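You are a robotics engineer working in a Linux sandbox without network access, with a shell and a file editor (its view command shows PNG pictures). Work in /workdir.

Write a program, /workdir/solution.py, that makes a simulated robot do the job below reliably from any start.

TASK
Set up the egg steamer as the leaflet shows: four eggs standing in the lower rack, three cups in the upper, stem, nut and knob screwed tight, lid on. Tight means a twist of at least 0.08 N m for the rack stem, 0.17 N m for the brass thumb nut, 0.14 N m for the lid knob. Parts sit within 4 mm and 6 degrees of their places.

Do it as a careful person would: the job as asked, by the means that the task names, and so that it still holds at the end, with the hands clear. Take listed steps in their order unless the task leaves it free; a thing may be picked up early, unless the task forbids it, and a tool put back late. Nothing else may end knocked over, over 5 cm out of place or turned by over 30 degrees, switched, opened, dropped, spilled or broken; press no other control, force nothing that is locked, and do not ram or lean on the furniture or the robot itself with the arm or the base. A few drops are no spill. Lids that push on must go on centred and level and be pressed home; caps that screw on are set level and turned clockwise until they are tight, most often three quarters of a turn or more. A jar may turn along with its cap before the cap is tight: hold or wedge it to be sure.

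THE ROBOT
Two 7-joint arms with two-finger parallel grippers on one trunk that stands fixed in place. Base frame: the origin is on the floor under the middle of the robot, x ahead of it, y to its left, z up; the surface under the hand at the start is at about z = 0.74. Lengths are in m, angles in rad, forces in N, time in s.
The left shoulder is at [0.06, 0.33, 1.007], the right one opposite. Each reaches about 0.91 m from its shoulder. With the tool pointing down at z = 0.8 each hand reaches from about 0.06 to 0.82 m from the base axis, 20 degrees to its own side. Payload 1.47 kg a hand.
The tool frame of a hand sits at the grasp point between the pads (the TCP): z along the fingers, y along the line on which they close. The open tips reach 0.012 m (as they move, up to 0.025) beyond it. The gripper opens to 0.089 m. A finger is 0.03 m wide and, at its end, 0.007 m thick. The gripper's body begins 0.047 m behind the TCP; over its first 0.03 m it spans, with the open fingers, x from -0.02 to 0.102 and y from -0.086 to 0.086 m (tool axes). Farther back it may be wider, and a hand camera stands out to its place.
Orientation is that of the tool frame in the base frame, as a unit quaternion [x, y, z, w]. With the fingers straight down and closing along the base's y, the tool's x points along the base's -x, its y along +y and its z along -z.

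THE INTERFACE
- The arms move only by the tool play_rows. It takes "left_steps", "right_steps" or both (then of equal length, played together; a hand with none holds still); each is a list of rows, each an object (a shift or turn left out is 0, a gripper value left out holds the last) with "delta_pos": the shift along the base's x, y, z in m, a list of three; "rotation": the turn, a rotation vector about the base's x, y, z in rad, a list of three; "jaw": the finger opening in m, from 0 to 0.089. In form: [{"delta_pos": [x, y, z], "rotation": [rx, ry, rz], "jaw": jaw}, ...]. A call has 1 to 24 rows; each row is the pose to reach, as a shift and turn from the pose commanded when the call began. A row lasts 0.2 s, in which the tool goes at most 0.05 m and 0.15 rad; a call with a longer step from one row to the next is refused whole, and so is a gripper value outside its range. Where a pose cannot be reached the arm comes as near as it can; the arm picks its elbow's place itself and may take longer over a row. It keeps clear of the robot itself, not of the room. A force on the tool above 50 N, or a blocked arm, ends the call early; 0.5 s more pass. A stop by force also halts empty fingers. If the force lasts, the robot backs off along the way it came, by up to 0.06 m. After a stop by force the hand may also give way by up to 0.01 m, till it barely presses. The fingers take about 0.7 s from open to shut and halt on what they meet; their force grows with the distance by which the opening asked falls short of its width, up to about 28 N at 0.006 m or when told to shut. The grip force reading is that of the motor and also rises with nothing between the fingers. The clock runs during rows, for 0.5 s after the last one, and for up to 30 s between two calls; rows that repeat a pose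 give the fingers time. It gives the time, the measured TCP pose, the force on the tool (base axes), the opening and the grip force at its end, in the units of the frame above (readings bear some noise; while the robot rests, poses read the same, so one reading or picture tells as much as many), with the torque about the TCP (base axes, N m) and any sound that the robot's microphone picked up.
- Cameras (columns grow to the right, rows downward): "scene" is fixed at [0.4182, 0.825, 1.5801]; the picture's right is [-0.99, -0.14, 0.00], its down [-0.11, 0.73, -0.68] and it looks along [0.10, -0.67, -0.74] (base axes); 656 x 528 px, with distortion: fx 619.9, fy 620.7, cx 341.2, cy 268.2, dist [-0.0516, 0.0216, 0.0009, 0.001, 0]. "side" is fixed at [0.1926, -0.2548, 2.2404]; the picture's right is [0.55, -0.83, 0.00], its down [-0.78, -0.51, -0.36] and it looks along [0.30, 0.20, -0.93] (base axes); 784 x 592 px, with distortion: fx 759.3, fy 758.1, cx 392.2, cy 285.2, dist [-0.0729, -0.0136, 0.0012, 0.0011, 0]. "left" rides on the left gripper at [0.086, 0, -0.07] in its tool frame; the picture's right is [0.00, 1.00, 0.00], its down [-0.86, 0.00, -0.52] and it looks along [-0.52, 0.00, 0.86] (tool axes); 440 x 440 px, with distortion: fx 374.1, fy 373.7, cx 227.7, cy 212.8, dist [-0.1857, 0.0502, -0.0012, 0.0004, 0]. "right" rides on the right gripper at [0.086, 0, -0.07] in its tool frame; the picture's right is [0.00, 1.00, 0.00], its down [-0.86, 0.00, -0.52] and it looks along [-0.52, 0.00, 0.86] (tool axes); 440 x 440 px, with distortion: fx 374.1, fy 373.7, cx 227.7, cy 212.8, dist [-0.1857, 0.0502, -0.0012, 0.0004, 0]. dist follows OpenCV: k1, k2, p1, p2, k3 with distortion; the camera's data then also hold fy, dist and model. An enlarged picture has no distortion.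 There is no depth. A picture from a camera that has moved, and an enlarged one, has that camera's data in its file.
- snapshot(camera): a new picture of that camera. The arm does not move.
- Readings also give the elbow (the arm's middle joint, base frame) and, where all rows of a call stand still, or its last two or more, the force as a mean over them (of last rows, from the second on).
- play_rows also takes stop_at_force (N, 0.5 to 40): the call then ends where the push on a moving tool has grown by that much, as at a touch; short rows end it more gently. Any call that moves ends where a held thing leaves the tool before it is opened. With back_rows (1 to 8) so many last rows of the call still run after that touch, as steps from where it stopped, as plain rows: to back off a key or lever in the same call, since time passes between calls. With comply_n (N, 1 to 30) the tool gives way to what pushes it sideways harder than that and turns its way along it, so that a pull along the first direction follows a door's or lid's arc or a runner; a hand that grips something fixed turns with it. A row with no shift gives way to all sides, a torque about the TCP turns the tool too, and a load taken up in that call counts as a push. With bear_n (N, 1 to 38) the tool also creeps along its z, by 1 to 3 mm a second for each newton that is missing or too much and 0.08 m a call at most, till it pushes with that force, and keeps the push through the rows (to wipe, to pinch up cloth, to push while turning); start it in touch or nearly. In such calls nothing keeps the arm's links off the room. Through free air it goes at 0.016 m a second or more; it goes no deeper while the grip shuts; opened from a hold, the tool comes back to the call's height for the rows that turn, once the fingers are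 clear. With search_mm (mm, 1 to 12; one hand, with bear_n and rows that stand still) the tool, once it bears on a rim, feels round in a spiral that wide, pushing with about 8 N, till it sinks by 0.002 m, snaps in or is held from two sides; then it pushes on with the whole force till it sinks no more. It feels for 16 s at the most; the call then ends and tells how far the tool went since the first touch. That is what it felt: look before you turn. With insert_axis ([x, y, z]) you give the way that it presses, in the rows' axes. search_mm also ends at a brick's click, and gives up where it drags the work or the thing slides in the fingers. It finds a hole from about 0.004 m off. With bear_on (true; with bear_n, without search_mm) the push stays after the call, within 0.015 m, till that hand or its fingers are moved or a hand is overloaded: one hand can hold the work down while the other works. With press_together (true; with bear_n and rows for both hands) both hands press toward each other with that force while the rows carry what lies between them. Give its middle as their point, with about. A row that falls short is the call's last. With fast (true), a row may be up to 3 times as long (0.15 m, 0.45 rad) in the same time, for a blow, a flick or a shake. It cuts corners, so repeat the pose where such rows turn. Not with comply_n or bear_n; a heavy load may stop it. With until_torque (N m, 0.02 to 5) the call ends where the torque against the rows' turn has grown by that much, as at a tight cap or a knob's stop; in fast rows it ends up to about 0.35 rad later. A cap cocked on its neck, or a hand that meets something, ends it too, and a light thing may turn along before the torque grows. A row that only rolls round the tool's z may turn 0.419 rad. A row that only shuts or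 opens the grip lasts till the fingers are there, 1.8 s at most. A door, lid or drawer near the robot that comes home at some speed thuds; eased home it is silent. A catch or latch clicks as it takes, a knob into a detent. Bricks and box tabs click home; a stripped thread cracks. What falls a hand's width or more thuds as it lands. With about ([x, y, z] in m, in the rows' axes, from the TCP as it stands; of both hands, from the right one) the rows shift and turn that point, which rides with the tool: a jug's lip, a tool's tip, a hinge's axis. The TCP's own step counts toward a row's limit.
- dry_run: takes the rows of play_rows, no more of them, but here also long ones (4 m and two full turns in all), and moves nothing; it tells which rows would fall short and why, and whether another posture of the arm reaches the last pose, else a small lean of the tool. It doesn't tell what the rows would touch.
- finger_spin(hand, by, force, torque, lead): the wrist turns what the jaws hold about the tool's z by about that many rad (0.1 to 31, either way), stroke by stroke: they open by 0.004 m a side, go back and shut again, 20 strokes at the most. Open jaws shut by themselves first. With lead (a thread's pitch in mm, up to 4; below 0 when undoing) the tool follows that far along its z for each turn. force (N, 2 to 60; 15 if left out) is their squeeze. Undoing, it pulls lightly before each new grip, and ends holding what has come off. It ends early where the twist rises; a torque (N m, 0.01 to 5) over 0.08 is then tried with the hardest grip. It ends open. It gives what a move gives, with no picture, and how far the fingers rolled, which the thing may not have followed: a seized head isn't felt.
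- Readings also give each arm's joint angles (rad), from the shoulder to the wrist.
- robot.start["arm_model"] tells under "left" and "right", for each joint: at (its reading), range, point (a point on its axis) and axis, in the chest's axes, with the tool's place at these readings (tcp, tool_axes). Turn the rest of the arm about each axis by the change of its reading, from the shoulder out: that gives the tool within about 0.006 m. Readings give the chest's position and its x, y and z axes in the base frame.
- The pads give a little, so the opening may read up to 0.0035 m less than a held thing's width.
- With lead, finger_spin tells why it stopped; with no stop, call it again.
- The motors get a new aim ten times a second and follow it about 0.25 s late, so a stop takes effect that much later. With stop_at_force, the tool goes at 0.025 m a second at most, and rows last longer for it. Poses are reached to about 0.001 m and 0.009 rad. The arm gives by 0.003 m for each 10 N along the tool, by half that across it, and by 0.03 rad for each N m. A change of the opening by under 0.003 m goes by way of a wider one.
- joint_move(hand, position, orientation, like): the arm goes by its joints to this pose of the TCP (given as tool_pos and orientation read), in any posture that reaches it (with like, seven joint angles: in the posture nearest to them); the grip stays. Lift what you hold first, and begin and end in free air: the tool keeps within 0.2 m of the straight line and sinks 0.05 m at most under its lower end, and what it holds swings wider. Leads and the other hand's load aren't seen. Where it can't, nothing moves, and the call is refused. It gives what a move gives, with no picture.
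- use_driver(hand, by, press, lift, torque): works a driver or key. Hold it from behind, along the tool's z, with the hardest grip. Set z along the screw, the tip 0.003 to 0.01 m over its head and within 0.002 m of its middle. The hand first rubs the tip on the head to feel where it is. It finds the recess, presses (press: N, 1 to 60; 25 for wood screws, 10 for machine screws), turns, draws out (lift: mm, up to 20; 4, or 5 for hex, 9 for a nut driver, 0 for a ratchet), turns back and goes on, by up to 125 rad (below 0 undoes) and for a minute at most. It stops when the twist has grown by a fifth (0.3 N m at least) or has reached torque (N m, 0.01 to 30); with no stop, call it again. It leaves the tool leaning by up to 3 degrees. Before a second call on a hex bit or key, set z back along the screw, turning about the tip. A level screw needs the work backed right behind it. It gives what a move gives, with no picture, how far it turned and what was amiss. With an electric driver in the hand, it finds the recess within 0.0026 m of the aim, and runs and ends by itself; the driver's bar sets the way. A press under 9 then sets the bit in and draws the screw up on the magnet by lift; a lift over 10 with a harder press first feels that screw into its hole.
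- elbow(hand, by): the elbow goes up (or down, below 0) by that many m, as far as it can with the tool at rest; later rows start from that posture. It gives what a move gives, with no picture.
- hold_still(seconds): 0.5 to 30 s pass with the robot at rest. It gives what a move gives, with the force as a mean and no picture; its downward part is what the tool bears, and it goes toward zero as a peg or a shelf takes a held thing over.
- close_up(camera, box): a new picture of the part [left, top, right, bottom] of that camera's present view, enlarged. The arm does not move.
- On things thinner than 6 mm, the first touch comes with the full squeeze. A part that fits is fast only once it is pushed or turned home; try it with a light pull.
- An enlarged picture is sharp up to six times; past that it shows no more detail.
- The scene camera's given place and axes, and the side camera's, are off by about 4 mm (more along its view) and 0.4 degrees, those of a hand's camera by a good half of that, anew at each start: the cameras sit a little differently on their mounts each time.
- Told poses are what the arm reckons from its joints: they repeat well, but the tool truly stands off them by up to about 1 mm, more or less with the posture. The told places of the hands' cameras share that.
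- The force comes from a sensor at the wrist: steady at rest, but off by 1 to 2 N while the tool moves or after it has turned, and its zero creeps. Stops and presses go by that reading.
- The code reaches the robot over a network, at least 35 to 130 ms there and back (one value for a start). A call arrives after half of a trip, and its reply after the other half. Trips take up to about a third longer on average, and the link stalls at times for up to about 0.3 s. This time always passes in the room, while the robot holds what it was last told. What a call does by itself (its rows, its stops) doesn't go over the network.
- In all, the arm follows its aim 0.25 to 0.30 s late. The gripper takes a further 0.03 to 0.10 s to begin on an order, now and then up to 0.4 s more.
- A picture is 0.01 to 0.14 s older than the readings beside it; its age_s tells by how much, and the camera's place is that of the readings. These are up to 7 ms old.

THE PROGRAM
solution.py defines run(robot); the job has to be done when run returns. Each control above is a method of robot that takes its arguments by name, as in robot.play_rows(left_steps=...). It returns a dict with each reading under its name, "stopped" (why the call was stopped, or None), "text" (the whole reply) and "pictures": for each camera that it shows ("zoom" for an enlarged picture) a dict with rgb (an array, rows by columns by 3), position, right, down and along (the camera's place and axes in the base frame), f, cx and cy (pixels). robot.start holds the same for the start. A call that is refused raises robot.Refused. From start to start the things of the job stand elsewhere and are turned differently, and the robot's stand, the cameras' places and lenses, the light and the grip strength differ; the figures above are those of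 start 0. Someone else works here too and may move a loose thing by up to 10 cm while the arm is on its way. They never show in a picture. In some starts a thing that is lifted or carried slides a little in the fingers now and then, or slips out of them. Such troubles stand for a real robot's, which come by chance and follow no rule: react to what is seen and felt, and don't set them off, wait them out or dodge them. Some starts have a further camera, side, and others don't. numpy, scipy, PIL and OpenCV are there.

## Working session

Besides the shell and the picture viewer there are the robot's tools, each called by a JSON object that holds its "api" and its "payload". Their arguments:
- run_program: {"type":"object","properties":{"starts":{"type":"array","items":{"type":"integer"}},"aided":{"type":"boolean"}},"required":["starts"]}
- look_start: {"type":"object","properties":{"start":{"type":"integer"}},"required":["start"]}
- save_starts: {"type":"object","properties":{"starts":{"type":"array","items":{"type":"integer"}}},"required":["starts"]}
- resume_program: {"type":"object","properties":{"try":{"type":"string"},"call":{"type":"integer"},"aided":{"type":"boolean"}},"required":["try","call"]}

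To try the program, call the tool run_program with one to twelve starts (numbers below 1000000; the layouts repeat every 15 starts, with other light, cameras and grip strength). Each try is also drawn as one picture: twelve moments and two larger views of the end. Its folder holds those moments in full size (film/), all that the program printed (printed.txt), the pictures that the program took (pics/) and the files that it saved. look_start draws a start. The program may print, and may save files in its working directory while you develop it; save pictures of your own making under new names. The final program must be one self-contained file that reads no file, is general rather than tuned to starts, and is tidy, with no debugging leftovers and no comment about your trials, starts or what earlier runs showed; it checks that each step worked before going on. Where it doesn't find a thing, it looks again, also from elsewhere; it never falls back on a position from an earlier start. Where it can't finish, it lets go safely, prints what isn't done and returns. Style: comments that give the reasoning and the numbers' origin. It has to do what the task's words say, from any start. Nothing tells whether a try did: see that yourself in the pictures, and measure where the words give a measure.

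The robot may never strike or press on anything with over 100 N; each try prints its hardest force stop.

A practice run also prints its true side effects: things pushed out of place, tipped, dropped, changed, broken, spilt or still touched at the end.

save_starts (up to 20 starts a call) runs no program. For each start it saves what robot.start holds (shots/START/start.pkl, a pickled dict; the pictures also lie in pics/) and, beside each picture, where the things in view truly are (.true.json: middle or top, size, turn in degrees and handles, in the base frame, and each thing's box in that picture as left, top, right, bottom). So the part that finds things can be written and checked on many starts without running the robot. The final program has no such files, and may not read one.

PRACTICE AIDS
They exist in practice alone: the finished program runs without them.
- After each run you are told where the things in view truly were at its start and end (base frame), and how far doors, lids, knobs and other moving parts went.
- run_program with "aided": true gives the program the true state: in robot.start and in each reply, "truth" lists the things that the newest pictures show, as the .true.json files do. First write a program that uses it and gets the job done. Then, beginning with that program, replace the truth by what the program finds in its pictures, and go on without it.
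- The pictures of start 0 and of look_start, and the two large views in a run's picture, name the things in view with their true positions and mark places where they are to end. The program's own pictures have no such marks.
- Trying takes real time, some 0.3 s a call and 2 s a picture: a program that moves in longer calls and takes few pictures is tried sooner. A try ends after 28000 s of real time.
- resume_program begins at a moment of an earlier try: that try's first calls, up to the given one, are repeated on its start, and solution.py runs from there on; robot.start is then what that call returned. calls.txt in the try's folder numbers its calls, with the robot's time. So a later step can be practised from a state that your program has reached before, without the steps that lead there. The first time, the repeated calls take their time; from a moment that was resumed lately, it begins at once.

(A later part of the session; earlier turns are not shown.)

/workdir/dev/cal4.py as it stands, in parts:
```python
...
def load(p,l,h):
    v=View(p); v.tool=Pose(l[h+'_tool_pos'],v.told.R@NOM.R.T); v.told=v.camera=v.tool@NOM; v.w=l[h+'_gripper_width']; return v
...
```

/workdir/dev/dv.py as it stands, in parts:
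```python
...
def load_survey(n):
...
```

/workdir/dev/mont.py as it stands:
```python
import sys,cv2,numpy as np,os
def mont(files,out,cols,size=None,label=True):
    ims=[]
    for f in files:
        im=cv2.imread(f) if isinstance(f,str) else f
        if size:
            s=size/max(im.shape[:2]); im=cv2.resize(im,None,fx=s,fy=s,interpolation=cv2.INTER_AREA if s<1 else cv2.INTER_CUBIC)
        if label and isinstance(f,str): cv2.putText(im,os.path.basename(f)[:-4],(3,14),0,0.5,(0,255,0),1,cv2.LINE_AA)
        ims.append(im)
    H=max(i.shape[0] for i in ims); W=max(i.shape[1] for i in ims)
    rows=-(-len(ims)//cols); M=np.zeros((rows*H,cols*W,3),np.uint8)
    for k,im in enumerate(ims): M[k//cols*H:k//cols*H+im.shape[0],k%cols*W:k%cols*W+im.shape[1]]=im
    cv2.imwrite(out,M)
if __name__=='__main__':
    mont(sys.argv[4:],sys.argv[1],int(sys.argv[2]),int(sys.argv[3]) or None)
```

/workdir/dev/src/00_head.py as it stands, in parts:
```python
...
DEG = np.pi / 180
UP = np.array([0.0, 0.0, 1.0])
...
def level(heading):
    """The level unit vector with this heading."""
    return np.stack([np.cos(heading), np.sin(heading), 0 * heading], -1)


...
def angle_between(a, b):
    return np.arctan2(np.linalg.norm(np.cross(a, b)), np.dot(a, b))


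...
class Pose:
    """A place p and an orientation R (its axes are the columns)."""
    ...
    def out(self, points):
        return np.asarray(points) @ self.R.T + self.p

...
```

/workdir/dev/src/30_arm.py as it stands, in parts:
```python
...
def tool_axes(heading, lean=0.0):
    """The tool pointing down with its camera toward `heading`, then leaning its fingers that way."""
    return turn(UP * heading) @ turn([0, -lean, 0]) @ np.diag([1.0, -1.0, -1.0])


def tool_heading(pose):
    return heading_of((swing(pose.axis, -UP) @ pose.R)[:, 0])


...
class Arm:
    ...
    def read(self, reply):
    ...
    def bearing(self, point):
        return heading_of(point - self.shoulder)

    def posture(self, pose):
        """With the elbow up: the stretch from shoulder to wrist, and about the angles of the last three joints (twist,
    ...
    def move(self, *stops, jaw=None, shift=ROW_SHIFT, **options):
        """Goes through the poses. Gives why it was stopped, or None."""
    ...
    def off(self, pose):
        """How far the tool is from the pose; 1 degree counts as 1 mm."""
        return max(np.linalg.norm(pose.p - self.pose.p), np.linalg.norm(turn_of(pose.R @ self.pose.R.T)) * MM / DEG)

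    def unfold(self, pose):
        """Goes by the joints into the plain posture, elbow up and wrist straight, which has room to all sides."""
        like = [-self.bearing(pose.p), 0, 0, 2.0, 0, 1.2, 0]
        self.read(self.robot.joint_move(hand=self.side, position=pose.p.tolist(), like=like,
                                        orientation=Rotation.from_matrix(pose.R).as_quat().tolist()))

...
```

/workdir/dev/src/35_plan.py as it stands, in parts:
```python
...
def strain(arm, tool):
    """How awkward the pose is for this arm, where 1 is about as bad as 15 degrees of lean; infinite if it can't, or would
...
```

```bash
cd /workdir && cat dev/hooks.py dev/build.sh dev/resume.sh dev/sub.py dev/t_screw.py dev/t_elbow.py dev/t_plan.py dev/dv.py
```

```text
# ---- dev hooks: logging against the truth, checkpoints, resume ----
import pickle as _pk, time as _time, traceback as _tb, io as _io, os as _os
np.set_printoptions(precision=1, suppress=True, linewidth=200)
RESUME = None   # (folder, step)
STOP_AFTER = 99
_NAMES = {'steamer pot': POT, 'egg rack': EGG_RACK, 'steamer ring': RING, 'cup rack': CUP_RACK, 'glass steamer lid': LID,
          'brown hen egg': EGG, 'poaching cup': CUP, 'rack stem': STEM, 'brass thumb nut': NUT, 'lid knob': KNOB}
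_SH = {s.name: s for s in list(NEEDED) + [TRAY, LEAFLET, EGG_HOLDER]}
class D: calls = 0; t = 0; truth = []; step = 0; pic = 0; f = None; last = None; job = None
def log(*a):
    if D.f is None: D.f = open('dev.log', 'w')
    print(f'[{D.calls} {D.t:.0f}s]', *a, file=D.f, flush=True)
class Logged:
    def __init__(s, r): s.r = r; s.start = r.start; s.Refused = r.Refused
    def __getattr__(s, name):
        def call(**k):
            try: rep = getattr(s.r, name)(**k)
            except s.r.Refused as e:
                D.calls += 1; log('REFUSED', name, str(e)[:200]); raise
            D.calls += 1; D.t = rep.get('t', D.t); D.last = rep
            if rep.get('truth') and name in ('snapshot', 'close_up'): D.truth = rep['truth']
            if rep.get('stopped') and 'as was asked' not in str(rep['stopped']): log('  stopped:', str(rep['stopped'])[:150])
            if 'right_elbow' in rep and rep['right_elbow'][1] < -0.46: log('  ELBOW', np.array(rep['right_elbow']) * 1e3)
            for key in rep:
                if 'sound' in key or 'heard' in key: log('  SOUND', key, rep[key])
            return rep
        return call
class _P(_pk.Pickler):
    def persistent_id(s, o):
        if isinstance(o, (Shape, Board)): return ('shape', o.name)
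        if o in (Thing, Pose, Scene) if isinstance(o, type) else False: return ('class', o.__name__)
class _U(_pk.Unpickler):
    def persistent_load(s, k): return _SH[k[1]] if k[0] == 'shape' else globals()[k[1]]
def _plain(t): return None if t is None else (t.shape.name, t.pose.p, t.pose.R, t.score)
def _thing(x): return None if x is None else Thing(_SH[x[0]], Pose(x[1], x[2]), x[3])
def err(shape, pose):
    m = pose.out(shape.middle)
    L = [t for t in D.truth if _NAMES.get(t['name']) is shape and np.linalg.norm(np.array(t['centre']) - m) < 0.03]
    s = f"at {(m * 1e3).round(1)} tilt {np.degrees(pose.tilt):.1f}"
    if not L: return s
    t = min(L, key=lambda t: np.linalg.norm(np.array(t['centre']) - m))
    y = f" dyaw {np.degrees(wrap(pose.yaw - (t['yaw'] + 90) * DEG, 2 * np.pi / shape.folds)):.1f}" if shape.folds else ''
    return s + f"/{t['tilt']} ERR {(m - t['centre']) * 1e3}{y}"
def hook(cls, name, after=None, before=None):
    f = getattr(cls, name)
    def g(self, *a, **k):
        pre = before(self, *a, **k) if before else None
        r = f(self, *a, **k)
        if after: after(self, r, pre, *a, **k)
        return r
    setattr(cls, name, g)
def _saved(arm, view, pre):
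    D.pic += 1; view.n = D.pic
    j = D.job
    _pk.dump(dict(picture=D.last['pictures'][arm.side], side=arm.side, p=arm.pose.p, R=arm.pose.R, width=arm.width,
                  mount=(arm.mount.p, arm.mount.R), wood=arm.wood, load=_plain(arm.load), truth=D.truth, call=D.calls,
                  things=[_plain(t) for t in j.scene.things]), open(f'v{D.pic:03d}.pkl', 'wb'))
hook(Arm, 'look', _saved)
def _show(p):
    f = lambda t: f"h{np.degrees(tool_heading(t)):.0f} l{np.degrees(angle_between(t.axis, -UP)):.0f}"
    gr = p.thing.shape.grip; g = p.held.out([0, 0, gr.height])
    return (f"{p.arm.side[0]} c{p.cost:.1f} {f(p.take)} > {f(p.put)} off{g[0] * 1e3:.0f} d{(tip_reach(gr.width) - g[2]) * 1e3:.1f} "
            f"gaps{(p.take_opening - gr.width) * 500:.0f},{(p.put_opening - gr.width) * 500:.0f} to {p.place.pose.p * 1e3}")
hook(Job, 'take', lambda j, r, pre, p: log(f'  took w{p.arm.width * 1e3:.1f} f{p.arm.squeeze:.0f} off{(p.arm.pose.p - p.take.p) * 1e3}'),
     lambda j, p: log('  plan', _show(p)))
hook(Job, 'examine', lambda j, r, pre, arm, t, *a, **k: log(f'  examine {[v.n for v in r]} {t.shape.name} s{t.score:.2f}', err(t.shape, t.pose)))
hook(Job, 'check_hold', lambda j, r, pre, arm, v: log(f'  hold [{v.n}] moved {(arm.load.pose.out(arm.load.shape.middle) - pre.out(arm.load.shape.middle)) * 1e3} turned {np.degrees(turn_of(arm.load.pose.R @ pre.R.T))}', err(arm.load.shape, v.tool @ arm.load.pose)),
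     lambda j, arm, v: arm.load.pose)
hook(Job, 'aimed', lambda j, r, pre, p: p.place.on.shape and log('  on', p.place.on.shape.name, err(p.place.on.shape, p.place.on.pose)))
hook(Arm, 'lower', lambda a, r, pre, goal, *x, **k: log(f'  lower -> {r * 1e3:.1f} xy {(a.pose.p - goal.p)[:2] * 1e3} F {a.force - pre}'), lambda a, *x, **k: a.force)
hook(Setback, '__init__', lambda s, r, pre, *a: log('SETBACK', *a))
def _save(job):
    s = job.scene
    _pk.dump(dict(things=[_plain(t) for t in s.things], built=[s.things.index(t) for t in job.built], clutter=s.clutter, known=s.known,
                  arms=[(a.mount.p, a.mount.R, a.wood, a.parked) for a in job.arms], calls=D.calls), open(f'state{D.step}.pkl', 'wb'))
def _load(job, path):
    d = _pk.load(open(path, 'rb')); s = job.scene
    s.things = [_thing(x) for x in d['things']]; s.clutter, s.known = d['clutter'], d['known']; job.built = [s.things[k] for k in d['built']]
    for a, (p, R, wood, parked) in zip(job.arms, d['arms']): a.mount, a.wood, a.parked = Pose(p, R), wood, parked
    D.calls = d['calls']
class Enough(BaseException): pass
def _step(name):
    f = getattr(Job, name)
    def g(self, *a, **k):
        if getattr(D, 'inside', False): return f(self, *a, **k)
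        D.step += 1; D.job = self
        if RESUME and D.step < RESUME[1]:
            if name == 'survey': _load(self, f'{RESUME[0]}/state{RESUME[1]}.pkl'); D.k = 0
            if name == 'bring': D.k += 1; return self.built[D.k]
            return
        if D.step > STOP_AFTER: _save(self); log(f'END before step {D.step}'); raise Enough
        if name != 'survey': _save(self)
        log(f'STEP {D.step} {name}', getattr(a[0], 'name', None) or getattr(getattr(a[0], 'shape', None), 'name', '') if a else '')
        D.inside = True
        try: return f(self, *a, **k)
        finally: D.inside = False
    setattr(Job, name, g)
for _n in ('survey', 'bring', 'screw'): _step(_n)
_run = run
def run(robot):
    if RESUME:
        Arm.calibrate = lambda s, p: None
        if 'arm_model' not in robot.start:
            robot.start['arm_model'] = _pk.load(open('/workdir/shots/0/start.pkl', 'rb'))['arm_model']
        robot.start.setdefault('pictures', {})
        for s in ('left', 'right'): robot.start['pictures'].setdefault(s, None)
    try: _run(Logged(robot))
    except Enough: pass
    except Exception: log(_tb.format_exc()); print(_tb.format_exc()[-300:])
    log('DONE')
#!/bin/bash
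# usage: dev/build.sh [extra dev files...]   (no extras = final program)
cd /workdir
python3 - "$@" <<'P'
import sys,glob
parts=[open(f).read().strip('\n') for f in sorted(glob.glob('dev/src/*.py'))+sys.argv[1:]]
open('solution.py','w').write('\n\n\n'.join(parts)+'\n')
compile(open('solution.py').read(),'solution.py','exec')
P
wc -l solution.py
#!/bin/bash
# usage: dev/resume.sh runfolder step [stop_after] [extra dev file]  -> builds solution.py, prints the call number
cd /workdir
sed "s#^RESUME = None#RESUME = ('/workdir/runs/$1', $2)#; s#^STOP_AFTER = 99#STOP_AFTER = ${3:-99}#" dev/hooks.py > /tmp/hooks_r.py
dev/build.sh $4 /tmp/hooks_r.py
python3 -c "import pickle;print('call',pickle.load(open('/workdir/runs/$1/state$2.pkl','rb'))['calls'])"
def sub(f,a,b):
    f=f if '/' in f else __import__('glob').glob(f'/workdir/dev/src/{f}*.py')[0]
    s=open(f).read(); assert s.count(a)==1,(f,a[:60],s.count(a)); open(f,'w').write(s.replace(a,b))
def _exp(self, thing, torque):
    pot = self.built[0]; grip = thing.shape.grip; hold = holds(thing.shape, [0.0])[0][2]
    arm = min(self.arms, key=lambda a: strain(a, upright(thing.pose.p, a.bearing(thing.pose.p)) @ hold))
    self.park(self.other(arm))
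    centre = np.r_[pot.pose.p[:2], thing.pose.p[2]]; out = level(arm.bearing(centre))
    def tool(roll, p=centre): return upright(p - UP * 1.5 * MM, arm.bearing(centre) + roll) @ hold
    opening = grip.width + 14 * MM
    self.travel(arm, tool(1.9), opening); self.go(arm, tool(1.9), stop_at_force=4)
    def press(d, k):
        f0 = arm.force; by = (-UP - k * out) * d * MM
        arm.play([{'delta_pos': (by * s).tolist()} for s in (0.5, 1)]); f = arm.force - f0
        return f'press {d} k{k} Fr {f @ out:.1f} Ft {f @ np.cross(UP, out):.1f} Fz {f[2]:.1f}'
    def yaw():
        r = self.robot.snapshot(camera='scene')['truth']
        return [(t['name'][-4:], t['centre'][:2], t['yaw']) for t in r if t['name'] in ('egg rack', 'rack stem')]
    for n in range(9):
        f0, t0 = arm.force, arm.torque
        arm.grip(0); k = (0.2, 0.3, 0.4, 0.5, 0.3, 0.3, 0.3, 0.3, 0.3)[n]; s = press(6, k)
        st = arm.play([{'rotation': [0, 0, -0.16 * k]} for k in range(1, 25)], until_torque=0.08)['stopped']
        f = arm.force - f0
        log(f'  stroke {n} {s} end roll {arm.roll(arm.pose):.2f} Fr {f @ out:.1f} Fz {f[2]:.1f} tz {arm.torque[2] - t0[2]:.3f}', yaw())
        if st: break
        arm.play([{'delta_pos': ((UP + k * out) * 6 * MM).tolist()}]); arm.grip(opening); self.go(arm, tool(1.9))
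    for d, limit in ((6, 0.15), (10, 0.25), (20, 0.35), (30, 0.5), (30, 0.8)):
        arm.grip(opening); self.go(arm, tool(0.3)); t0 = arm.torque; arm.grip(0); s = press(d, 0.3); t1 = arm.torque; r0 = arm.roll(arm.pose); out_ = []
        for k in range(5):
            arm.play([{'rotation': [0, 0, -0.015]}, {'rotation': [0, 0, -0.03]}]); out_.append(f'{r0 - arm.roll(arm.pose):.3f}:{arm.torque[2] - t0[2]:.2f}')
            if arm.torque[2] - t0[2] > limit: break
        st = arm.play([{'rotation': [0, 0, -0.03 * k]} for k in range(1, 8)], until_torque=0.1)['stopped']
        log('  final', s, f'{t1[2] - t0[2]:.2f}', *out_, bool(st), f'{arm.torque[2] - t0[2]:.2f}')
        if not st: arm.play([{'delta_pos': ((UP + 0.3 * out) * d * MM).tolist()}])
        log('     ', yaw())
    arm.grip(opening); self.go(arm, arm.pose.shifted(UP * 0.08))
    raise Enough
Job.screw = lambda self, *a: (setattr(self, 'robot', self.arms[0].robot), _exp(self, *a))
import pickle
def run(robot):
    L=Arm(robot,'left'); R=Arm(robot,'right'); el={}
    f=Arm.read
    def rd(s,rep): el[s.side]=np.array(rep[s.side+'_elbow']); return f(s,rep)
    Arm.read=rd
    def P(x,y,z,h,l): return Pose([x,y,z],tool_axes(h*DEG,l*DEG))
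    L.unfold(P(0.45,0.36,1.05,0,10)); R.unfold(P(0.5,-0.36,1.05,0,10))
    rng=np.random.default_rng(int(abs(robot.start['left_tool_pos'][0])*1e4)); out=[]
    while len(out)<40:
        g=P(rng.uniform(0.45,0.88),rng.uniform(-0.55,-0.2),rng.uniform(0.9,0.97),rng.uniform(-150,150),rng.choice([0,15,30,45]))
        if not np.isfinite(strain(R,g)) or g.out([0,0,-0.247])[1]<-0.56: continue
        st=R.move(g); out.append((g.p,g.R,el['right'],R.joints,R.off(g),st))
    pickle.dump(out,open('el.pkl','wb'))
    R.unfold(P(0.45,-0.36,1.05,0,10))
    # egg squeeze test
    e=[t for t in robot.snapshot(camera='scene')['truth'] if 'egg' in t['name'] and 'hen' in t['name'] and t['centre'][0]<0.5 and t['centre'][1]>0]
    if e:
        c=np.array(e[0]['centre']); L.move(P(c[0],c[1],0.9,0,0),P(c[0],c[1],0.774,0,0))
        for w in (41.5,40.5,39.5,38.5,37,0):
            rep=L.play([{'jaw':w*MM}]); print(w,round(L.width*1e3,1),L.squeeze,rep.get('heard'),end=' | '); L.grip(0.055)
        L.move(P(c[0],c[1],0.95,0,0))
exec(open('/workdir/dev/dv.py').read())
def show(p):
    if p is None: return 'none'
    f=lambda t:f"h{np.degrees(tool_heading(t)):.0f} l{np.degrees(angle_between(t.axis,-UP)):.0f}"
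    g=p.held.out([0,0,p.thing.shape.grip.height])
    return f"{p.arm.side[0]} c{p.cost:.1f} {f(p.take)} > {f(p.put)} off{g[0]*1e3:.0f} d{(tip_reach(p.thing.shape.grip.width)-g[2])*1e3:.1f} gaps{(p.take_opening-p.thing.shape.grip.width)*500:.0f},{(p.put_opening-p.thing.shape.grip.width)*500:.0f} t{np.degrees(p.aim.tilt):.0f}"
for n in map(int,sys.argv[1:]):
    arms,V,T=load_survey(n); S=scene_of(n); A=list(arms.values()); pot=S.all(POT)[0]; yaw=wrap(pot.pose.yaw,np.pi); done=[]; out=[]
    def go(sh,place):
        L=[t for t in S.all(sh) if t not in done]
        if not L: out.append('no '+sh.name); return
        t=min(L,key=lambda t:t.pose.tilt); t0=time.time(); rel=S.relief([t]); p=plan_move(A,t,place,rel,True)
        if p is None or p.cost>4 or n==16:
            s=f"{sh.name} {t.middle[:2]} tilt{np.degrees(t.pose.tilt):.0f}: {show(p)}"
            if p is None or p.cost>7:
                q=plan_move(A,t,Place(Thing(sh,upright([0.42,0.12*np.sign(t.middle[1]),0.74])),[0,0,0]),rel,False); s+=' | relay '+show(q)
            out.append(s+f" {time.time()-t0:.1f}s")
        t.pose=place.pose; done.append(t); return t
    r=go(EGG_RACK,Place(pot,[0,0,.005],yaw=yaw)); s=go(STEM,Place(r,[0,0,.0405])) or Thing(STEM,upright(r.pose.p+UP*.0405))
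    for h in EGG_RACK.hole_centres(): go(EGG,Place(r,h-UP*0.0096))
    g=go(RING,Place(pot,[0,0,.046])); c=go(CUP_RACK,Place(s,[0,0,.0518],yaw=yaw)); go(NUT,Place(c,[0,0,.016]))
    for h in CUP_RACK.hole_centres(): go(CUP,Place(c,h-UP*0.0155))
    l=go(LID,Place(g,[0,0,.072])); go(KNOB,Place(l,[0,0,.031]))
    print(n,'\n   '.join(out),flush=True)
import sys,glob,pickle,os,json,time
sys.path.insert(0,'/workdir/dev')
from mont import mont
for _f in sorted(glob.glob('/workdir/dev/src/*.py')): exec(compile(open(_f).read(),_f,'exec'))
np.set_printoptions(precision=2,suppress=True,linewidth=170)
def draw(view,items,scale=1,plain=False):
    im=cv2.resize(view.rgb[:,:,::-1],None,fx=scale,fy=scale,interpolation=cv2.INTER_CUBIC)
    for sh,pose in items:
        o=view.outline(sh,pose,5.0,plain)
        for u in o[1][view.sees(pose.out(o[0]))]:
            u=(u+0.5)*scale-0.5
            cv2.circle(im,(int(u[0]*16),int(u[1]*16)),10,(0,255,0),-1,cv2.LINE_AA,4)
    return im
def load_survey(n):
    d=pickle.load(open(glob.glob(f'/workdir/runs/0[01][90]_start{n}/survey.pkl')[0],'rb'))
    class RB: start=d['start']
    arms={s:Arm(RB,s) for s in ('left','right')}
    for s,a in arms.items(): a.calibrate(d['start']['pictures'][s])
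    views=[];T={}
    for t,s,p,a,tr in d['views']:
        A=arms[s]; A.pose=Pose(a['p'],a['R']); A.width=a['w']; v=A.view_of(p); v.tag=t; views.append(v)
        if not v.blocked.any(): v.blocked[265:,:115]=1; v.blocked[265:,335:]=1
        for x in tr:
            if not any(y['name']==x['name'] and np.linalg.norm(np.subtract(y['centre'],x['centre']))<0.004 for y in T.values()): T[len(T)]=x
    return arms,views,list(T.values())
def rect(v,z,x0,x1,y0,y1,res=0.001):
    Y,X=np.meshgrid(np.arange(y1,y0,-res),np.arange(x1,x0,-res)); P=np.dstack([X,Y,X*0+z]); px=v.project(P)
    return v.sample(v.rgb,px)[:,:,::-1]*v.shows(px)[...,None]
def tri(views,pix):
    A=np.zeros((3,3));b=np.zeros(3)
    for v,p in zip(views,pix):
        r=v.rays([p])[0]; M=np.eye(3)-np.outer(r,r); A+=M; b+=M@v.camera.p
    return np.linalg.solve(A,b)
NAMES={'steamer pot':POT,'egg rack':EGG_RACK,'steamer ring':RING,'cup rack':CUP_RACK,'glass steamer lid':LID,'brown hen egg':EGG,'poaching cup':CUP,'rack stem':STEM,'brass thumb nut':NUT,'lid knob':KNOB}
def tpose(t):
    sh=NAMES[t['name']]; return upright(np.array(t['centre'])-UP*sh.height/2,(t['yaw']+90)*DEG)
def scene_of(n):
    L,c,k=pickle.load(open(f'/tmp/scene{n}.pkl','rb')); S=Scene(); S.clutter=c; S.known=k
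    by={s.name:s for s in list(NEEDED)+[TRAY,LEAFLET,EGG_HOLDER]}
    S.things=[Thing(by[a],Pose(p,R),s) for a,p,R,s in L]; return S
def crop(v,items,c,half=45,scale=4,plain=False):
    im=draw(v,items,scale,plain); u=(v.project(c)+0.5)*scale
    return cv2.getRectSubPix(im,(2*half*scale,)*2,tuple(map(float,u)))
```

```bash
cd /workdir
ls runs; ls runs/014_start0 runs/016_start0 | head -80; cat runs/014_start0/dev.log | cut -c1-170 | head -70
```

```text
002_start0
003_start0
004_start0
005_start0
006_start0
007_start0
007_start15
008_start0
009_start16
009_start17
009_start18
009_start19
009_start20
009_start21
009_start22
009_start23
010_start24
010_start25
010_start26
010_start27
010_start28
010_start29
010_start30
011_start0
011_start16
012_start0
013_start0
014_start0
015_start16
015_start31
016_start0
runs/014_start0:
calls.txt
dev.log
film
film.png
pics
printed.txt
solution.py
state2.pkl
state3.pkl
state4.pkl
state5.pkl
state6.pkl
state7.pkl
v001.pkl
v002.pkl
v003.pkl
v004.pkl
v005.pkl
v006.pkl
v007.pkl
v008.pkl
v009.pkl
v010.pkl
v011.pkl
v012.pkl
v013.pkl
v014.pkl
v015.pkl
v016.pkl
v017.pkl
v018.pkl
v019.pkl
v020.pkl
v021.pkl
v022.pkl
v023.pkl
v024.pkl
v025.pkl
v026.pkl
v027.pkl
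v028.pkl
v029.pkl
v030.pkl
v031.pkl
v032.pkl
v033.pkl
v034.pkl
v035.pkl
v036.pkl
v037.pkl
v038.pkl
v039.pkl
v040.pkl

runs/016_start0:
calls.txt
dev.log
film
film.png
pics
printed.txt
solution.py
state4.pkl
[0 0s] STEP 1 survey 
[24 29s] STEP 2 bring egg rack
[26 62s]   examine [13] egg rack s0.75 at [575.9 377.2 769.1] tilt 0.2/0 ERR [-0.1 -0.8  0.1] dyaw -0.1
[26 62s]   plan l c0.1 h-18 l0 > h-18 l0 off-0 d10.0 gaps10,10 to [650.   29.8 745. ]
[29 69s]   took w16.1 f28 off[ 0.3  0.3 -0.1]
[32 73s]   hold [14] moved [-0.5 -0.2 -0.1] turned [ 0.  -0.3  0. ] at [649.2  29.9 823.4] tilt 0.1/0 ERR [-0.8 -1.1 -0.6] dyaw 0.1
[32 73s]   on pot at [649.2  29.3 766. ] tilt 0.0/0 ERR [-0.8 -0.7  0. ] dyaw -0.4
[34 78s]   lower -> -0.3 xy [ 0.3 -1.1] F [0.  0.1 1.5]
[38 83s]   examine [15] egg rack s0.68 at [649.9  27.8 769.9] tilt 0.2/0 ERR [-0.1 -1.2 -0.1] dyaw -0.1
[38 83s] STEP 3 bring stem
[42 95s]   ELBOW [ 241.1 -508.  1163. ]
[43 95s]   examine [16, 17] stem s0.46 at [ 774.8 -354.6  782.5] tilt 0.0/0 ERR [-0.2  0.4  0.5]
[43 95s]   plan r c1.3 h0 l7 > h30 l7 off-0 d14.0 gaps10,10 to [649.9  27.8 784.9]
[44 97s]   ELBOW [ 234.1 -505.  1173. ]
[47 104s]   took w14.8 f28 off[-0.2  0.5 -0.5]
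[50 109s]   hold [18] moved [-1.6 -0.5  0.9] turned [-0.2  1.  -0.1] at [648.9  26.9 868.7] tilt 1.3/0 ERR [-2.1 -0.1 -1.3]
[50 109s]   on egg rack at [650.3  29.3 769.9] tilt 0.2/0 ERR [ 0.3  0.3 -0.1] dyaw -0.1
[52 113s]   lower -> 9.2 xy [ 1. -0.] F [ 0.2 -0.3  0.4]
[55 116s]   lower -> 8.1 xy [-0.3  0.1] F [-0.4 -0.2  0.5]
[56 119s]   lower -> 2.2 xy [ 0.8 -0.5] F [ 0.  -0.3  0.6]
[60 125s]   examine [19] stem s0.56 at [654.8  29.9 826.4] tilt 0.6/0 ERR [-0.2  0.9 -0.6]
[60 125s] STEP 4 screw stem
[69 147s]   stroke 0 close F[ 0.2 -0.3  0.2] press F[-2.5  1.1  5.7] dz-0.1 end roll -1.40 dz-0.8 F[-4.6  0.2  4.7] tz 0.020 zero shift [ 0.2  0.3 -0.4] 0.010
[75 160s]   stroke 1 close F[-0.9  0.1  0.1] press F[-4.9  1.5  4.6] dz-0.3 end roll -1.39 dz-0.7 F[-4.1  0.9  4. ] tz 0.020 zero shift [-0.6  0.3  0.3] -0.010
[81 172s]   stroke 2 close F[-0.8 -0.2  0.1] press F[-3.2  1.2  5.7] dz-0.3 end roll -1.40 dz-0.4 F[-4.   0.   4.7] tz 0.020 zero shift [-0.1  0.1 -0.4] 0.000
[87 185s]   stroke 3 close F[-0.2  0.1  0. ] press F[-2.6  1.4  5.8] dz-0.1 end roll -1.39 dz-0.5 F[-3.2  1.7  5.9] tz 0.020 zero shift [-0.1  0.4 -0.1] 0.010
[93 198s]   stroke 4 close F[-0.6  0.3  0. ] press F[-2.9  1.7  5.4] dz-0.1 end roll -1.41 dz-0.6 F[-5.2  2.1  6.2] tz 0.010 zero shift [ 0.4  0.4 -0.2] 0.000
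[99 213s]   stroke 5 close F[-0.3 -0.1  0.3] press F[-2.3  1.1  4.6] dz0.1 end roll -1.39 dz-0.3 F[-2.4  0.9  4.5] tz 0.010 zero shift [-0.7  0.2 -0.3] 0.010
[103 223s]   stopped: stopped in row 10 (left hand): the torque grew by the amount asked; the commanded pose is now the measured one
[103 223s]     extra 0 roll -0.413 tz -0.040
[104 224s]     extra 1 roll -0.485 tz 0.050
[105 225s]     extra 2 roll -0.568 tz 0.060
[106 226s]     extra 3 roll -0.653 tz 0.040
[107 227s]     extra 4 roll -0.725 tz 0.050
[108 228s]     extra 5 roll -0.811 tz 0.040
[111 231s]   stroke 6 close F[ 0.3  0.  -0.1] press F[-2.3  1.3  5.6] dz0.4 end roll -0.41 dz0.1 F[ 0.  -0.1  0.2] tz 0.050 zero shift [-0.2 -0.1  0.3] 0.000
[114 234s]   examine [20] stem s0.57 at [655.4  30.9 823.4] tilt 0.6/0 ERR [-0.6 -0.1 -0.6]
[114 234s]    truth pot at [649.2  29.3 766. ] tilt 0.0/0 ERR [-1.8 -0.7  0. ] dyaw -0.4
[114 234s]    truth egg rack at [650.3  29.3 769.9] tilt 0.2/0 ERR [-5.7 -1.7 -0.1] dyaw 21.9
[114 234s] STEP 5 bring egg
[118 242s]   examine [21, 22] egg s0.80 at [595.5 185.1 774.8] tilt 0.0/0 ERR [-0.5 -0.9 -0.2]
[118 242s]   plan l c2.0 h-15 l7 > h60 l7 off5 d13.0 gaps10,10 to [686.5  65.3 749.9]
[121 251s]   took w42.1 f1 off[-0.3  0.2 -0.7]
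[124 256s]   hold [23] moved [ 0.2 -0.1  0.3] turned [ 0.2  0.2 -0.1] at [687.8  65.6 869. ] tilt 0.5/1 ERR [-0.2 -0.4  0. ]
[124 256s]   on egg rack at [650.3  29.3 769.9] tilt 0.2/0 ERR [-5.7 -1.7 -0.1] dyaw 21.9
[126 262s]   lower -> -0.8 xy [ 0.3 -0.2] F [-0.7 -0.1  0.8]
[132 270s]   examine [24, 25] egg s0.82 at [686.3  64.8 787.7] tilt 7.9/9 ERR [-0.7 -0.2 -0.3]
[132 270s] STEP 6 bring egg
[136 280s]   examine [26, 27] egg s0.75 at [433.2  57.9 767.6] tilt 0.0/0 ERR [-0.8 -0.1 -0.4]
[136 280s]   plan l c3.0 h-30 l0 > h-15 l0 off0 d13.0 gaps10,3 to [614.4  65.4 749.7]
[139 289s]   took w42.4 f1 off[-0.3  0.5  0.2]
[142 292s]   hold [28] moved [-0.1 -0.2  0.2] turned [ 0.4  0.2 -0. ] at [614.7  65.  828.5] tilt 0.6/1 ERR [-0.3 -1.  -0.5]
[142 292s]   on egg rack at [650.3  29.3 769.9] tilt 0.2/0 ERR [-5.7 -1.7 -0.1] dyaw 21.9
[144 297s]   lower -> -2.1 xy [ 0.2 -0.1] F [0.1 0.1 1. ]
[150 307s]   examine [29, 30] egg s0.77 at [617.5  64.  787.3] tilt 8.6/9 ERR [-0.5 -1.  -0.7]
[150 307s] STEP 7 bring egg
[154 316s]   examine [31, 32] egg s0.72 at [450.8 158.7 767.7] tilt 0.0/0 ERR [-0.2 -0.3 -0.3]
[154 316s]   plan l c1.8 h-30 l7 > h-120 l8 off5 d13.0 gaps10,10 to [614.3  -6.7 749.7]
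[157 325s]   took w43.2 f6 off[-0.1  0.1 -0.2]
[160 331s]   hold [33] moved [ 0.2 -0.  -0.1] turned [-0.   0.3  0. ] at [615.   -6.8 830.5] tilt 0.5/0 ERR [-1.  -0.8 -0.5]
[160 331s]   on egg rack at [650.3  29.3 769.9] tilt 0.2/0 ERR [-5.7 -1.7 -0.1] dyaw 21.9
[162 335s]   lower -> 9.2 xy [-0.8  0.6] F [-0.2 -0.2  0.3]
[169 345s] SETBACK the egg isn't where it was
[173 353s]   examine [36, 37] egg s0.69 at [427.9 234.7 768. ] tilt 0.0/0 ERR [-0.1 -0.3 -0. ]
[173 353s]   plan l c1.8 h-15 l7 > h-120 l8 off5 d13.0 gaps10,10 to [614.3  -6.7 749.7]
[176 362s]   took w42.9 f4 off[ 0.1  0.1 -0. ]
[179 366s]   hold [38] moved [-0.  -0.1  0.3] turned [ 0.4 -1.1 -0.2] at [614.8  -6.9 828.7] tilt 1.3/0 ERR [-1.2 -0.9 -0.3]
[179 366s]   on egg rack at [650.3  29.3 769.9] tilt 0.2/0 ERR [-5.7 -1.7 -0.1] dyaw 21.9
[181 369s]   lower -> 26.3 xy [-0.2  0.1] F [ 0.2 -0.4 -0.3]
[183 371s]   SOUND heard crash
```

View /workdir/start0/pics/000_scene.png

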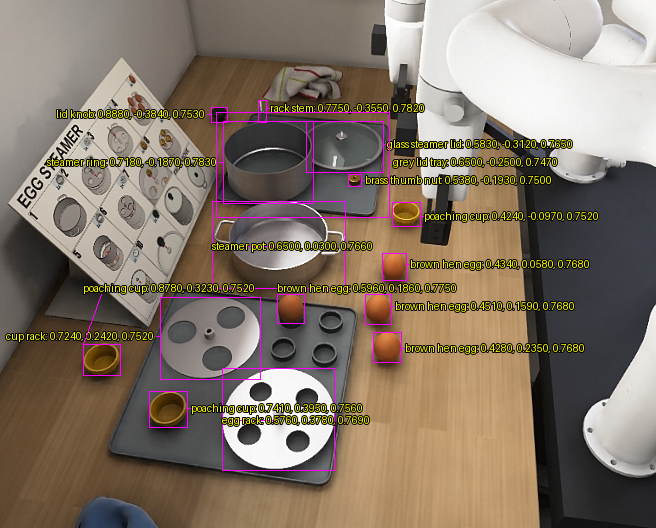

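```bash
cd /workdir && cat > dev/t_elbow.py <<'E'
import pickle
def run(robot):
    L=Arm(robot,'left'); R=Arm(robot,'right'); el={}
    f=Arm.read
    def rd(s,rep): el[s.side]=np.array(rep[s.side+'_elbow']); return f(s,rep)
    Arm.read=rd
    def P(x,y,z,h,l): return Pose([x,y,z],tool_axes(h*DEG,l*DEG))
    L.unfold(P(0.45,0.36,1.05,0,10)); R.unfold(P(0.5,-0.36,1.05,0,10))
    rng=np.random.default_rng(int(abs(robot.start['left_tool_pos'][0])*1e4)); out=[]
    while len(out)<45:
        g=P(rng.uniform(0.4,0.88),rng.uniform(-0.45,0.05),rng.uniform(0.92,0.97),rng.uniform(-180,180),rng.choice([0,0,15,30,45,-15]))
        if not np.isfinite(strain(R,g)) or strain(R,g)>5: continue
        st=R.move(g); row=dict(p=g.p,R=g.R,e=el['right'],q=R.joints,off=R.off(g),st=st)
        aside=(el['right']-R.shoulder)@level(R.bearing(g.out([0,0,-0.247]))+np.pi/2)
        if abs(aside)>0.05:
            try:
                rep=R.read(robot.elbow(hand='right',by=0.2)); row.update(e2=el['right'],q2=R.joints,off2=R.off(g),text=rep['text'][:200])
            except robot.Refused as e: row.update(text=str(e))
        if R.off(g)>0.003: R.unfold(P(0.5,-0.3,1.05,0,10)); row['unfolded']=1
        row['aside']=aside; out.append(row)
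    pickle.dump(out,open('el.pkl','wb'))
E
dev/build.sh dev/t_elbow.py
```

```text
1418 solution.py
```

{"api": "run_program", "payload": {"starts": [16,31]}}

```text
start 16: the program ran to its end; ended at 186 s after 58 calls; force stops 0; side effects: none; picture: runs/017_start16/film.png
truly, at the start (base frame, m): steamer pot middle [0.65, -0.07, 0.766], turned -90.0 degrees; egg rack middle [0.576, 0.278, 0.769], turned -90.0 degrees; steamer ring middle [0.718, -0.287, 0.783], turned -90.0 degrees; cup rack middle [0.724, 0.142, 0.752], turned -90.0 degrees; glass steamer lid middle [0.583, -0.412, 0.765], turned -90.0 degrees; brown hen egg middle [0.413, 0.183, 0.768], turned -170.0 degrees; brown hen egg middle [0.43, 0.05, 0.768], turned -58.0 degrees; brown hen egg middle [0.596, 0.154, 0.775], turned -90.0 degrees; brown hen egg middle [0.596, 0.086, 0.775], turned -90.0 degrees; poaching cup middle [0.706, 0.33, 0.756], turned -90.0 degrees; poaching cup middle [0.775, 0.274, 0.756], turned -90.0 degrees; poaching cup middle [0.428, -0.239, 0.752], turned -67.0 degrees; rack stem middle [0.775, -0.455, 0.782], turned -90.0 degrees; brass thumb nut middle [0.851, -0.345, 0.746], turned 82.0 degrees; lid knob middle [0.918, -0.451, 0.753], turned 28.0 degrees; grey egg tray middle [0.65, 0.21, 0.748], turned -90.0 degrees
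truly, at the end (base frame, m): steamer pot middle [0.65, -0.07, 0.766], turned -90.0 degrees; egg rack middle [0.576, 0.278, 0.769], turned -90.0 degrees; steamer ring middle [0.718, -0.287, 0.783], turned -90.0 degrees; cup rack middle [0.724, 0.142, 0.752], turned -90.0 degrees; glass steamer lid middle [0.583, -0.412, 0.765], turned -90.0 degrees; brown hen egg middle [0.413, 0.183, 0.768], turned -170.0 degrees; brown hen egg middle [0.43, 0.05, 0.768], turned -58.0 degrees; brown hen egg middle [0.596, 0.154, 0.775], turned -90.0 degrees; brown hen egg middle [0.596, 0.086, 0.775], turned -90.0 degrees; poaching cup middle [0.706, 0.33, 0.756], turned -90.0 degrees; poaching cup middle [0.775, 0.274, 0.756], turned -90.0 degrees; poaching cup middle [0.428, -0.239, 0.752], turned -67.0 degrees; rack stem middle [0.775, -0.455, 0.782], turned -90.0 degrees; brass thumb nut middle [0.851, -0.345, 0.746], turned 82.0 degrees; lid knob middle [0.918, -0.451, 0.753], turned 28.0 degrees; grey egg tray middle [0.65, 0.21, 0.748], turned -90.0 degrees

start 31: the program ran to its end; ended at 204 s after 77 calls; force stops 0; side effects: none; picture: runs/017_start31/film.png
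truly, at the start (base frame, m): steamer pot middle [0.65, -0.07, 0.766], turned -90.0 degrees; egg rack middle [0.576, 0.278, 0.769], turned -90.0 degrees; steamer ring middle [0.718, -0.287, 0.783], turned -90.0 degrees; cup rack middle [0.724, 0.142, 0.752], turned -90.0 degrees; glass steamer lid middle [0.583, -0.412, 0.765], turned -90.0 degrees; brown hen egg middle [0.413, 0.183, 0.768], turned -170.0 degrees; brown hen egg middle [0.43, 0.05, 0.768], turned -58.0 degrees; brown hen egg middle [0.596, 0.154, 0.775], turned -90.0 degrees; brown hen egg middle [0.596, 0.086, 0.775], turned -90.0 degrees; poaching cup middle [0.706, 0.33, 0.756], turned -90.0 degrees; poaching cup middle [0.775, 0.274, 0.756], turned -90.0 degrees; poaching cup middle [0.428, -0.239, 0.752], turned -67.0 degrees; rack stem middle [0.775, -0.455, 0.782], turned -90.0 degrees; brass thumb nut middle [0.851, -0.345, 0.746], turned 82.0 degrees; lid knob middle [0.918, -0.451, 0.753], turned 28.0 degrees; grey egg tray middle [0.65, 0.21, 0.748], turned -90.0 degrees
truly, at the end (base frame, m): steamer pot middle [0.65, -0.07, 0.766], turned -90.0 degrees; egg rack middle [0.576, 0.278, 0.769], turned -90.0 degrees; steamer ring middle [0.718, -0.287, 0.783], turned -90.0 degrees; cup rack middle [0.724, 0.142, 0.752], turned -90.0 degrees; glass steamer lid middle [0.583, -0.412, 0.765], turned -90.0 degrees; brown hen egg middle [0.413, 0.183, 0.768], turned -170.0 degrees; brown hen egg middle [0.43, 0.05, 0.768], turned -58.0 degrees; brown hen egg middle [0.596, 0.154, 0.775], turned -90.0 degrees; brown hen egg middle [0.596, 0.086, 0.775], turned -90.0 degrees; poaching cup middle [0.706, 0.33, 0.756], turned -90.0 degrees; poaching cup middle [0.775, 0.274, 0.756], turned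 -90.0 degrees; poaching cup middle [0.428, -0.239, 0.752], turned -67.0 degrees; rack stem middle [0.775, -0.455, 0.782], turned -90.0 degrees; lid knob middle [0.918, -0.451, 0.753], turned 28.0 degrees; grey egg tray middle [0.65, 0.21, 0.748], turned -90.0 degrees; blue napkin middle [0.715, 0.505, 0.762], its own corners [[0.704, 0.551, 0.741], [0.613, 0.533, 0.767], [0.66, 0.467, 0.741], [0.794, 0.515, 0.771]], 25% lying open
```

```bash
cd /workdir && cat > /tmp/el.py <<'E'
exec(open('/workdir/dev/dv.py').read())
arms,_,_=load_survey(16); R=arms['right']
for n in (16,31):
    d=pickle.load(open(f'/workdir/runs/017_start{n}/el.pkl','rb')); print(n,sum('e2' in r for r in d),sum('unfolded' in r for r in d), min(r['e'][1] for r in d))
    for r in d:
        if 'text' in r or r['off']>0.003:
            g=Pose(r['p'],r['R']); s,t,b,ro=R.posture(g)
            print(f"p{r['p'][:2]} h{np.degrees(tool_heading(g)):.0f} l{np.degrees(angle_between(g.axis,-UP)):.0f} tw{t:.1f} b{b:.1f} roll{ro:.1f} aside{r['aside']*1e3:.0f} ey{r['e'][1]:.2f} q{np.round(r['q'][2:],1)} off{r['off']*1e3:.0f} ->", (f"ey{r['e2'][1]:.2f} q{np.round(r['q2'][2:],1)} off{r['off2']*1e3:.0f}" if 'e2' in r else r.get('text')))
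E
python3 /tmp/el.py
```

```text
16 3 0 -0.421
p[ 0.83 -0.27] h26 l30 tw0.3 b0.7 roll0.7 aside72 ey-0.26 q[-0.7  1.1  1.   0.9 -0.9] off1 -> ey-0.29 q[-0.3  1.2  0.6  0.8 -0.8] off1
p[0.5  0.01] h-39 l0 tw0.0 b1.1 roll-1.3 aside57 ey-0.20 q[-0.7  1.7  0.3  1.1  1.1] off0 -> ey-0.22 q[-0.4  1.7  0.1  1.1  1.2] off1
p[ 0.66 -0.14] h-59 l30 tw0.6 b1.1 roll-1.8 aside139 ey-0.11 q[-1.2  1.5  0.4  1.1  1.2] off1 -> ey-0.21 q[-0.3  1.5 -0.4  1.1  1.7] off1
31 24 0 -0.516
p[0.57 0.01] h-34 l15 tw0.3 b1.1 roll-1.4 aside-55 ey-0.26 q[ 0.6  1.5 -0.6  1.2  1.5] off0 -> ey-0.24 q[ 0.4  1.5 -0.4  1.2  1.5] off0
p[ 0.45 -0.03] h115 l45 tw0.8 b1.2 roll2.2 aside-234 ey-0.51 q[ 1.7  2.1 -0.4  1.  -1.1] off1 -> ey-0.33 q[ 0.9  2.1  0.7  1.1 -2. ] off0
p[ 0.59 -0.27] h121 l45 tw0.6 b1.8 roll2.4 aside-70 ey-0.43 q[ 0.7  1.3  0.2  1.6 -2.1] off1 -> ey-0.42 q[ 0.6  1.3  0.3  1.7 -2.1] off1
p[ 0.51 -0.28] h-100 l45 tw0.6 b1.5 roll-2.5 aside235 ey-0.04 q[1.4 1.9 0.6 1.5 1.4] off1 -> ey-0.18 q[ 2.1  1.9 -0.3  1.3  2.1] off1
p[ 0.59 -0.35] h-70 l30 tw0.6 b1.0 roll-1.8 aside62 ey-0.25 q[ 2.   2.  -0.3  0.9  1.5] off1 -> ey-0.28 q[ 2.2  2.  -0.4  0.9  1.6] off1
p[ 0.55 -0.12] h-84 l45 tw0.6 b1.6 roll-2.3 aside77 ey-0.15 q[ 2.4  1.5 -0.3  1.5  2.1] off1 -> ey-0.16 q[ 2.5  1.5 -0.3  1.5  2.1] off1
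p[ 0.6  -0.28] h-101 l15 tw0.3 b1.2 roll-2.1 aside56 ey-0.25 q[2.5 1.7 0.  1.2 1.9] off1 -> ey-0.27 q[ 2.8  1.7 -0.1  1.2  2. ] off1
p[ 0.59 -0.  ] h-43 l45 tw0.9 b1.2 roll-2.0 aside94 ey-0.12 q[ 2.2  1.6 -0.3  1.   1.6] off1 -> ey-0.17 q[ 2.9  1.6 -0.7  1.1  1.9] off1
p[ 0.67 -0.3 ] h-54 l15 tw0.3 b1.0 roll-1.2 aside102 ey-0.20 q[2.2 1.6 0.4 1.  0.8] off1 -> ey-0.28 q[ 2.8  1.7 -0.1  0.9  1.1] off1
p[ 0.47 -0.26] h-8 l15 tw0.2 b0.7 roll-0.5 aside-51 ey-0.39 q[ 2.6  2.5 -0.4  0.7  0.6] off1 -> ey-0.39 q[ 2.6  2.5 -0.4  0.7  0.6] off1
p[ 0.66 -0.3 ] h-100 l0 tw0.0 b1.2 roll-1.8 aside63 ey-0.26 q[2.5 1.4 0.4 1.2 1.6] off1 -> ey-0.28 q[2.7 1.5 0.2 1.2 1.7] off1
p[ 0.42 -0.43] h25 l0 tw0.0 b1.1 roll0.7 aside-99 ey-0.42 q[ 2.4  2.4 -0.4  1.1 -0.4] off0 -> ey-0.39 q[ 2.5  2.4 -0.3  1.1 -0.5] off0
p[ 0.42 -0.22] h-18 l0 tw0.0 b1.1 roll-0.6 aside-128 ey-0.46 q[ 2.2  2.3 -0.5  1.2  1. ] off1 -> ey-0.38 q[ 2.8  2.4 -0.1  1.1  0.7] off1
p[0.66 0.03] h84 l15 tw0.2 b1.1 roll1.1 aside50 ey-0.18 q[ 2.6  1.1  0.7  1.2 -1.3] off1 -> ey-0.19 q[ 2.8  1.1  0.5  1.2 -1.2] off0
p[ 0.67 -0.28] h-2 l30 tw0.2 b0.3 roll-0.3 aside96 ey-0.22 q[ 2.1  2.   0.6  0.4 -0.3] off1 -> ey-0.28 q[2.5 2.1 0.2 0.3 0. ] off0
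p[ 0.53 -0.01] h-20 l45 tw1.1 b0.9 roll-2.0 aside173 ey-0.12 q[1.7 2.1 0.1 0.5 1.1] off1 -> ey-0.21 q[ 2.1  2.1 -0.7  0.7  1.6] off1
p[ 0.55 -0.43] h-38 l15 tw0.1 b1.4 roll-0.4 aside101 ey-0.27 q[2.1 1.6 0.5 1.5 0.1] off1 -> ey-0.31 q[2.4 1.6 0.4 1.5 0.2] off0
p[ 0.42 -0.26] h114 l0 tw0.0 b1.0 roll1.8 aside-187 ey-0.52 q[ 2.1  2.4 -0.7  1.3 -1.2] off1 -> ey-0.40 q[ 2.5  2.4 -0.3  1.1 -1.6] off1
p[ 0.45 -0.32] h-32 l15 tw0.2 b0.8 roll-0.8 aside-75 ey-0.41 q[ 2.6  2.5 -0.5  0.9  1. ] off1 -> ey-0.39 q[ 2.7  2.5 -0.4  0.9  1. ] off1
p[ 0.63 -0.13] h63 l15 tw0.2 b1.0 roll1.0 aside58 ey-0.24 q[ 2.4  1.7  0.5  1.  -1.1] off0 -> ey-0.27 q[ 2.8  1.7  0.4  1.  -1. ] off0
p[ 0.44 -0.28] h23 l0 tw0.0 b1.0 roll0.3 aside-68 ey-0.40 q[ 2.4  2.4 -0.3  1.  -0.1] off1 -> ey-0.37 q[ 2.7  2.4 -0.1  1.  -0.2] off1
p[ 0.67 -0.31] h-85 l15 tw0.3 b1.3 roll-1.3 aside78 ey-0.27 q[2.4 1.3 0.7 1.4 1.1] off0 -> ey-0.31 q[2.8 1.4 0.5 1.3 1.2] off0
p[ 0.47 -0.29] h-148 l15 tw0.2 b0.7 roll-2.4 aside-55 ey-0.39 q[ 2.6  2.5 -0.1  0.7  2.7] off1 -> ey-0.39 q[ 2.6  2.5 -0.1  0.7  2.7] off1
p[ 0.62 -0.24] h-31 l0 tw0.0 b1.1 roll-0.7 aside52 ey-0.26 q[2.5 1.7 0.3 1.1 0.5] off0 -> ey-0.28 q[2.8 1.7 0.1 1.1 0.6] off0
```

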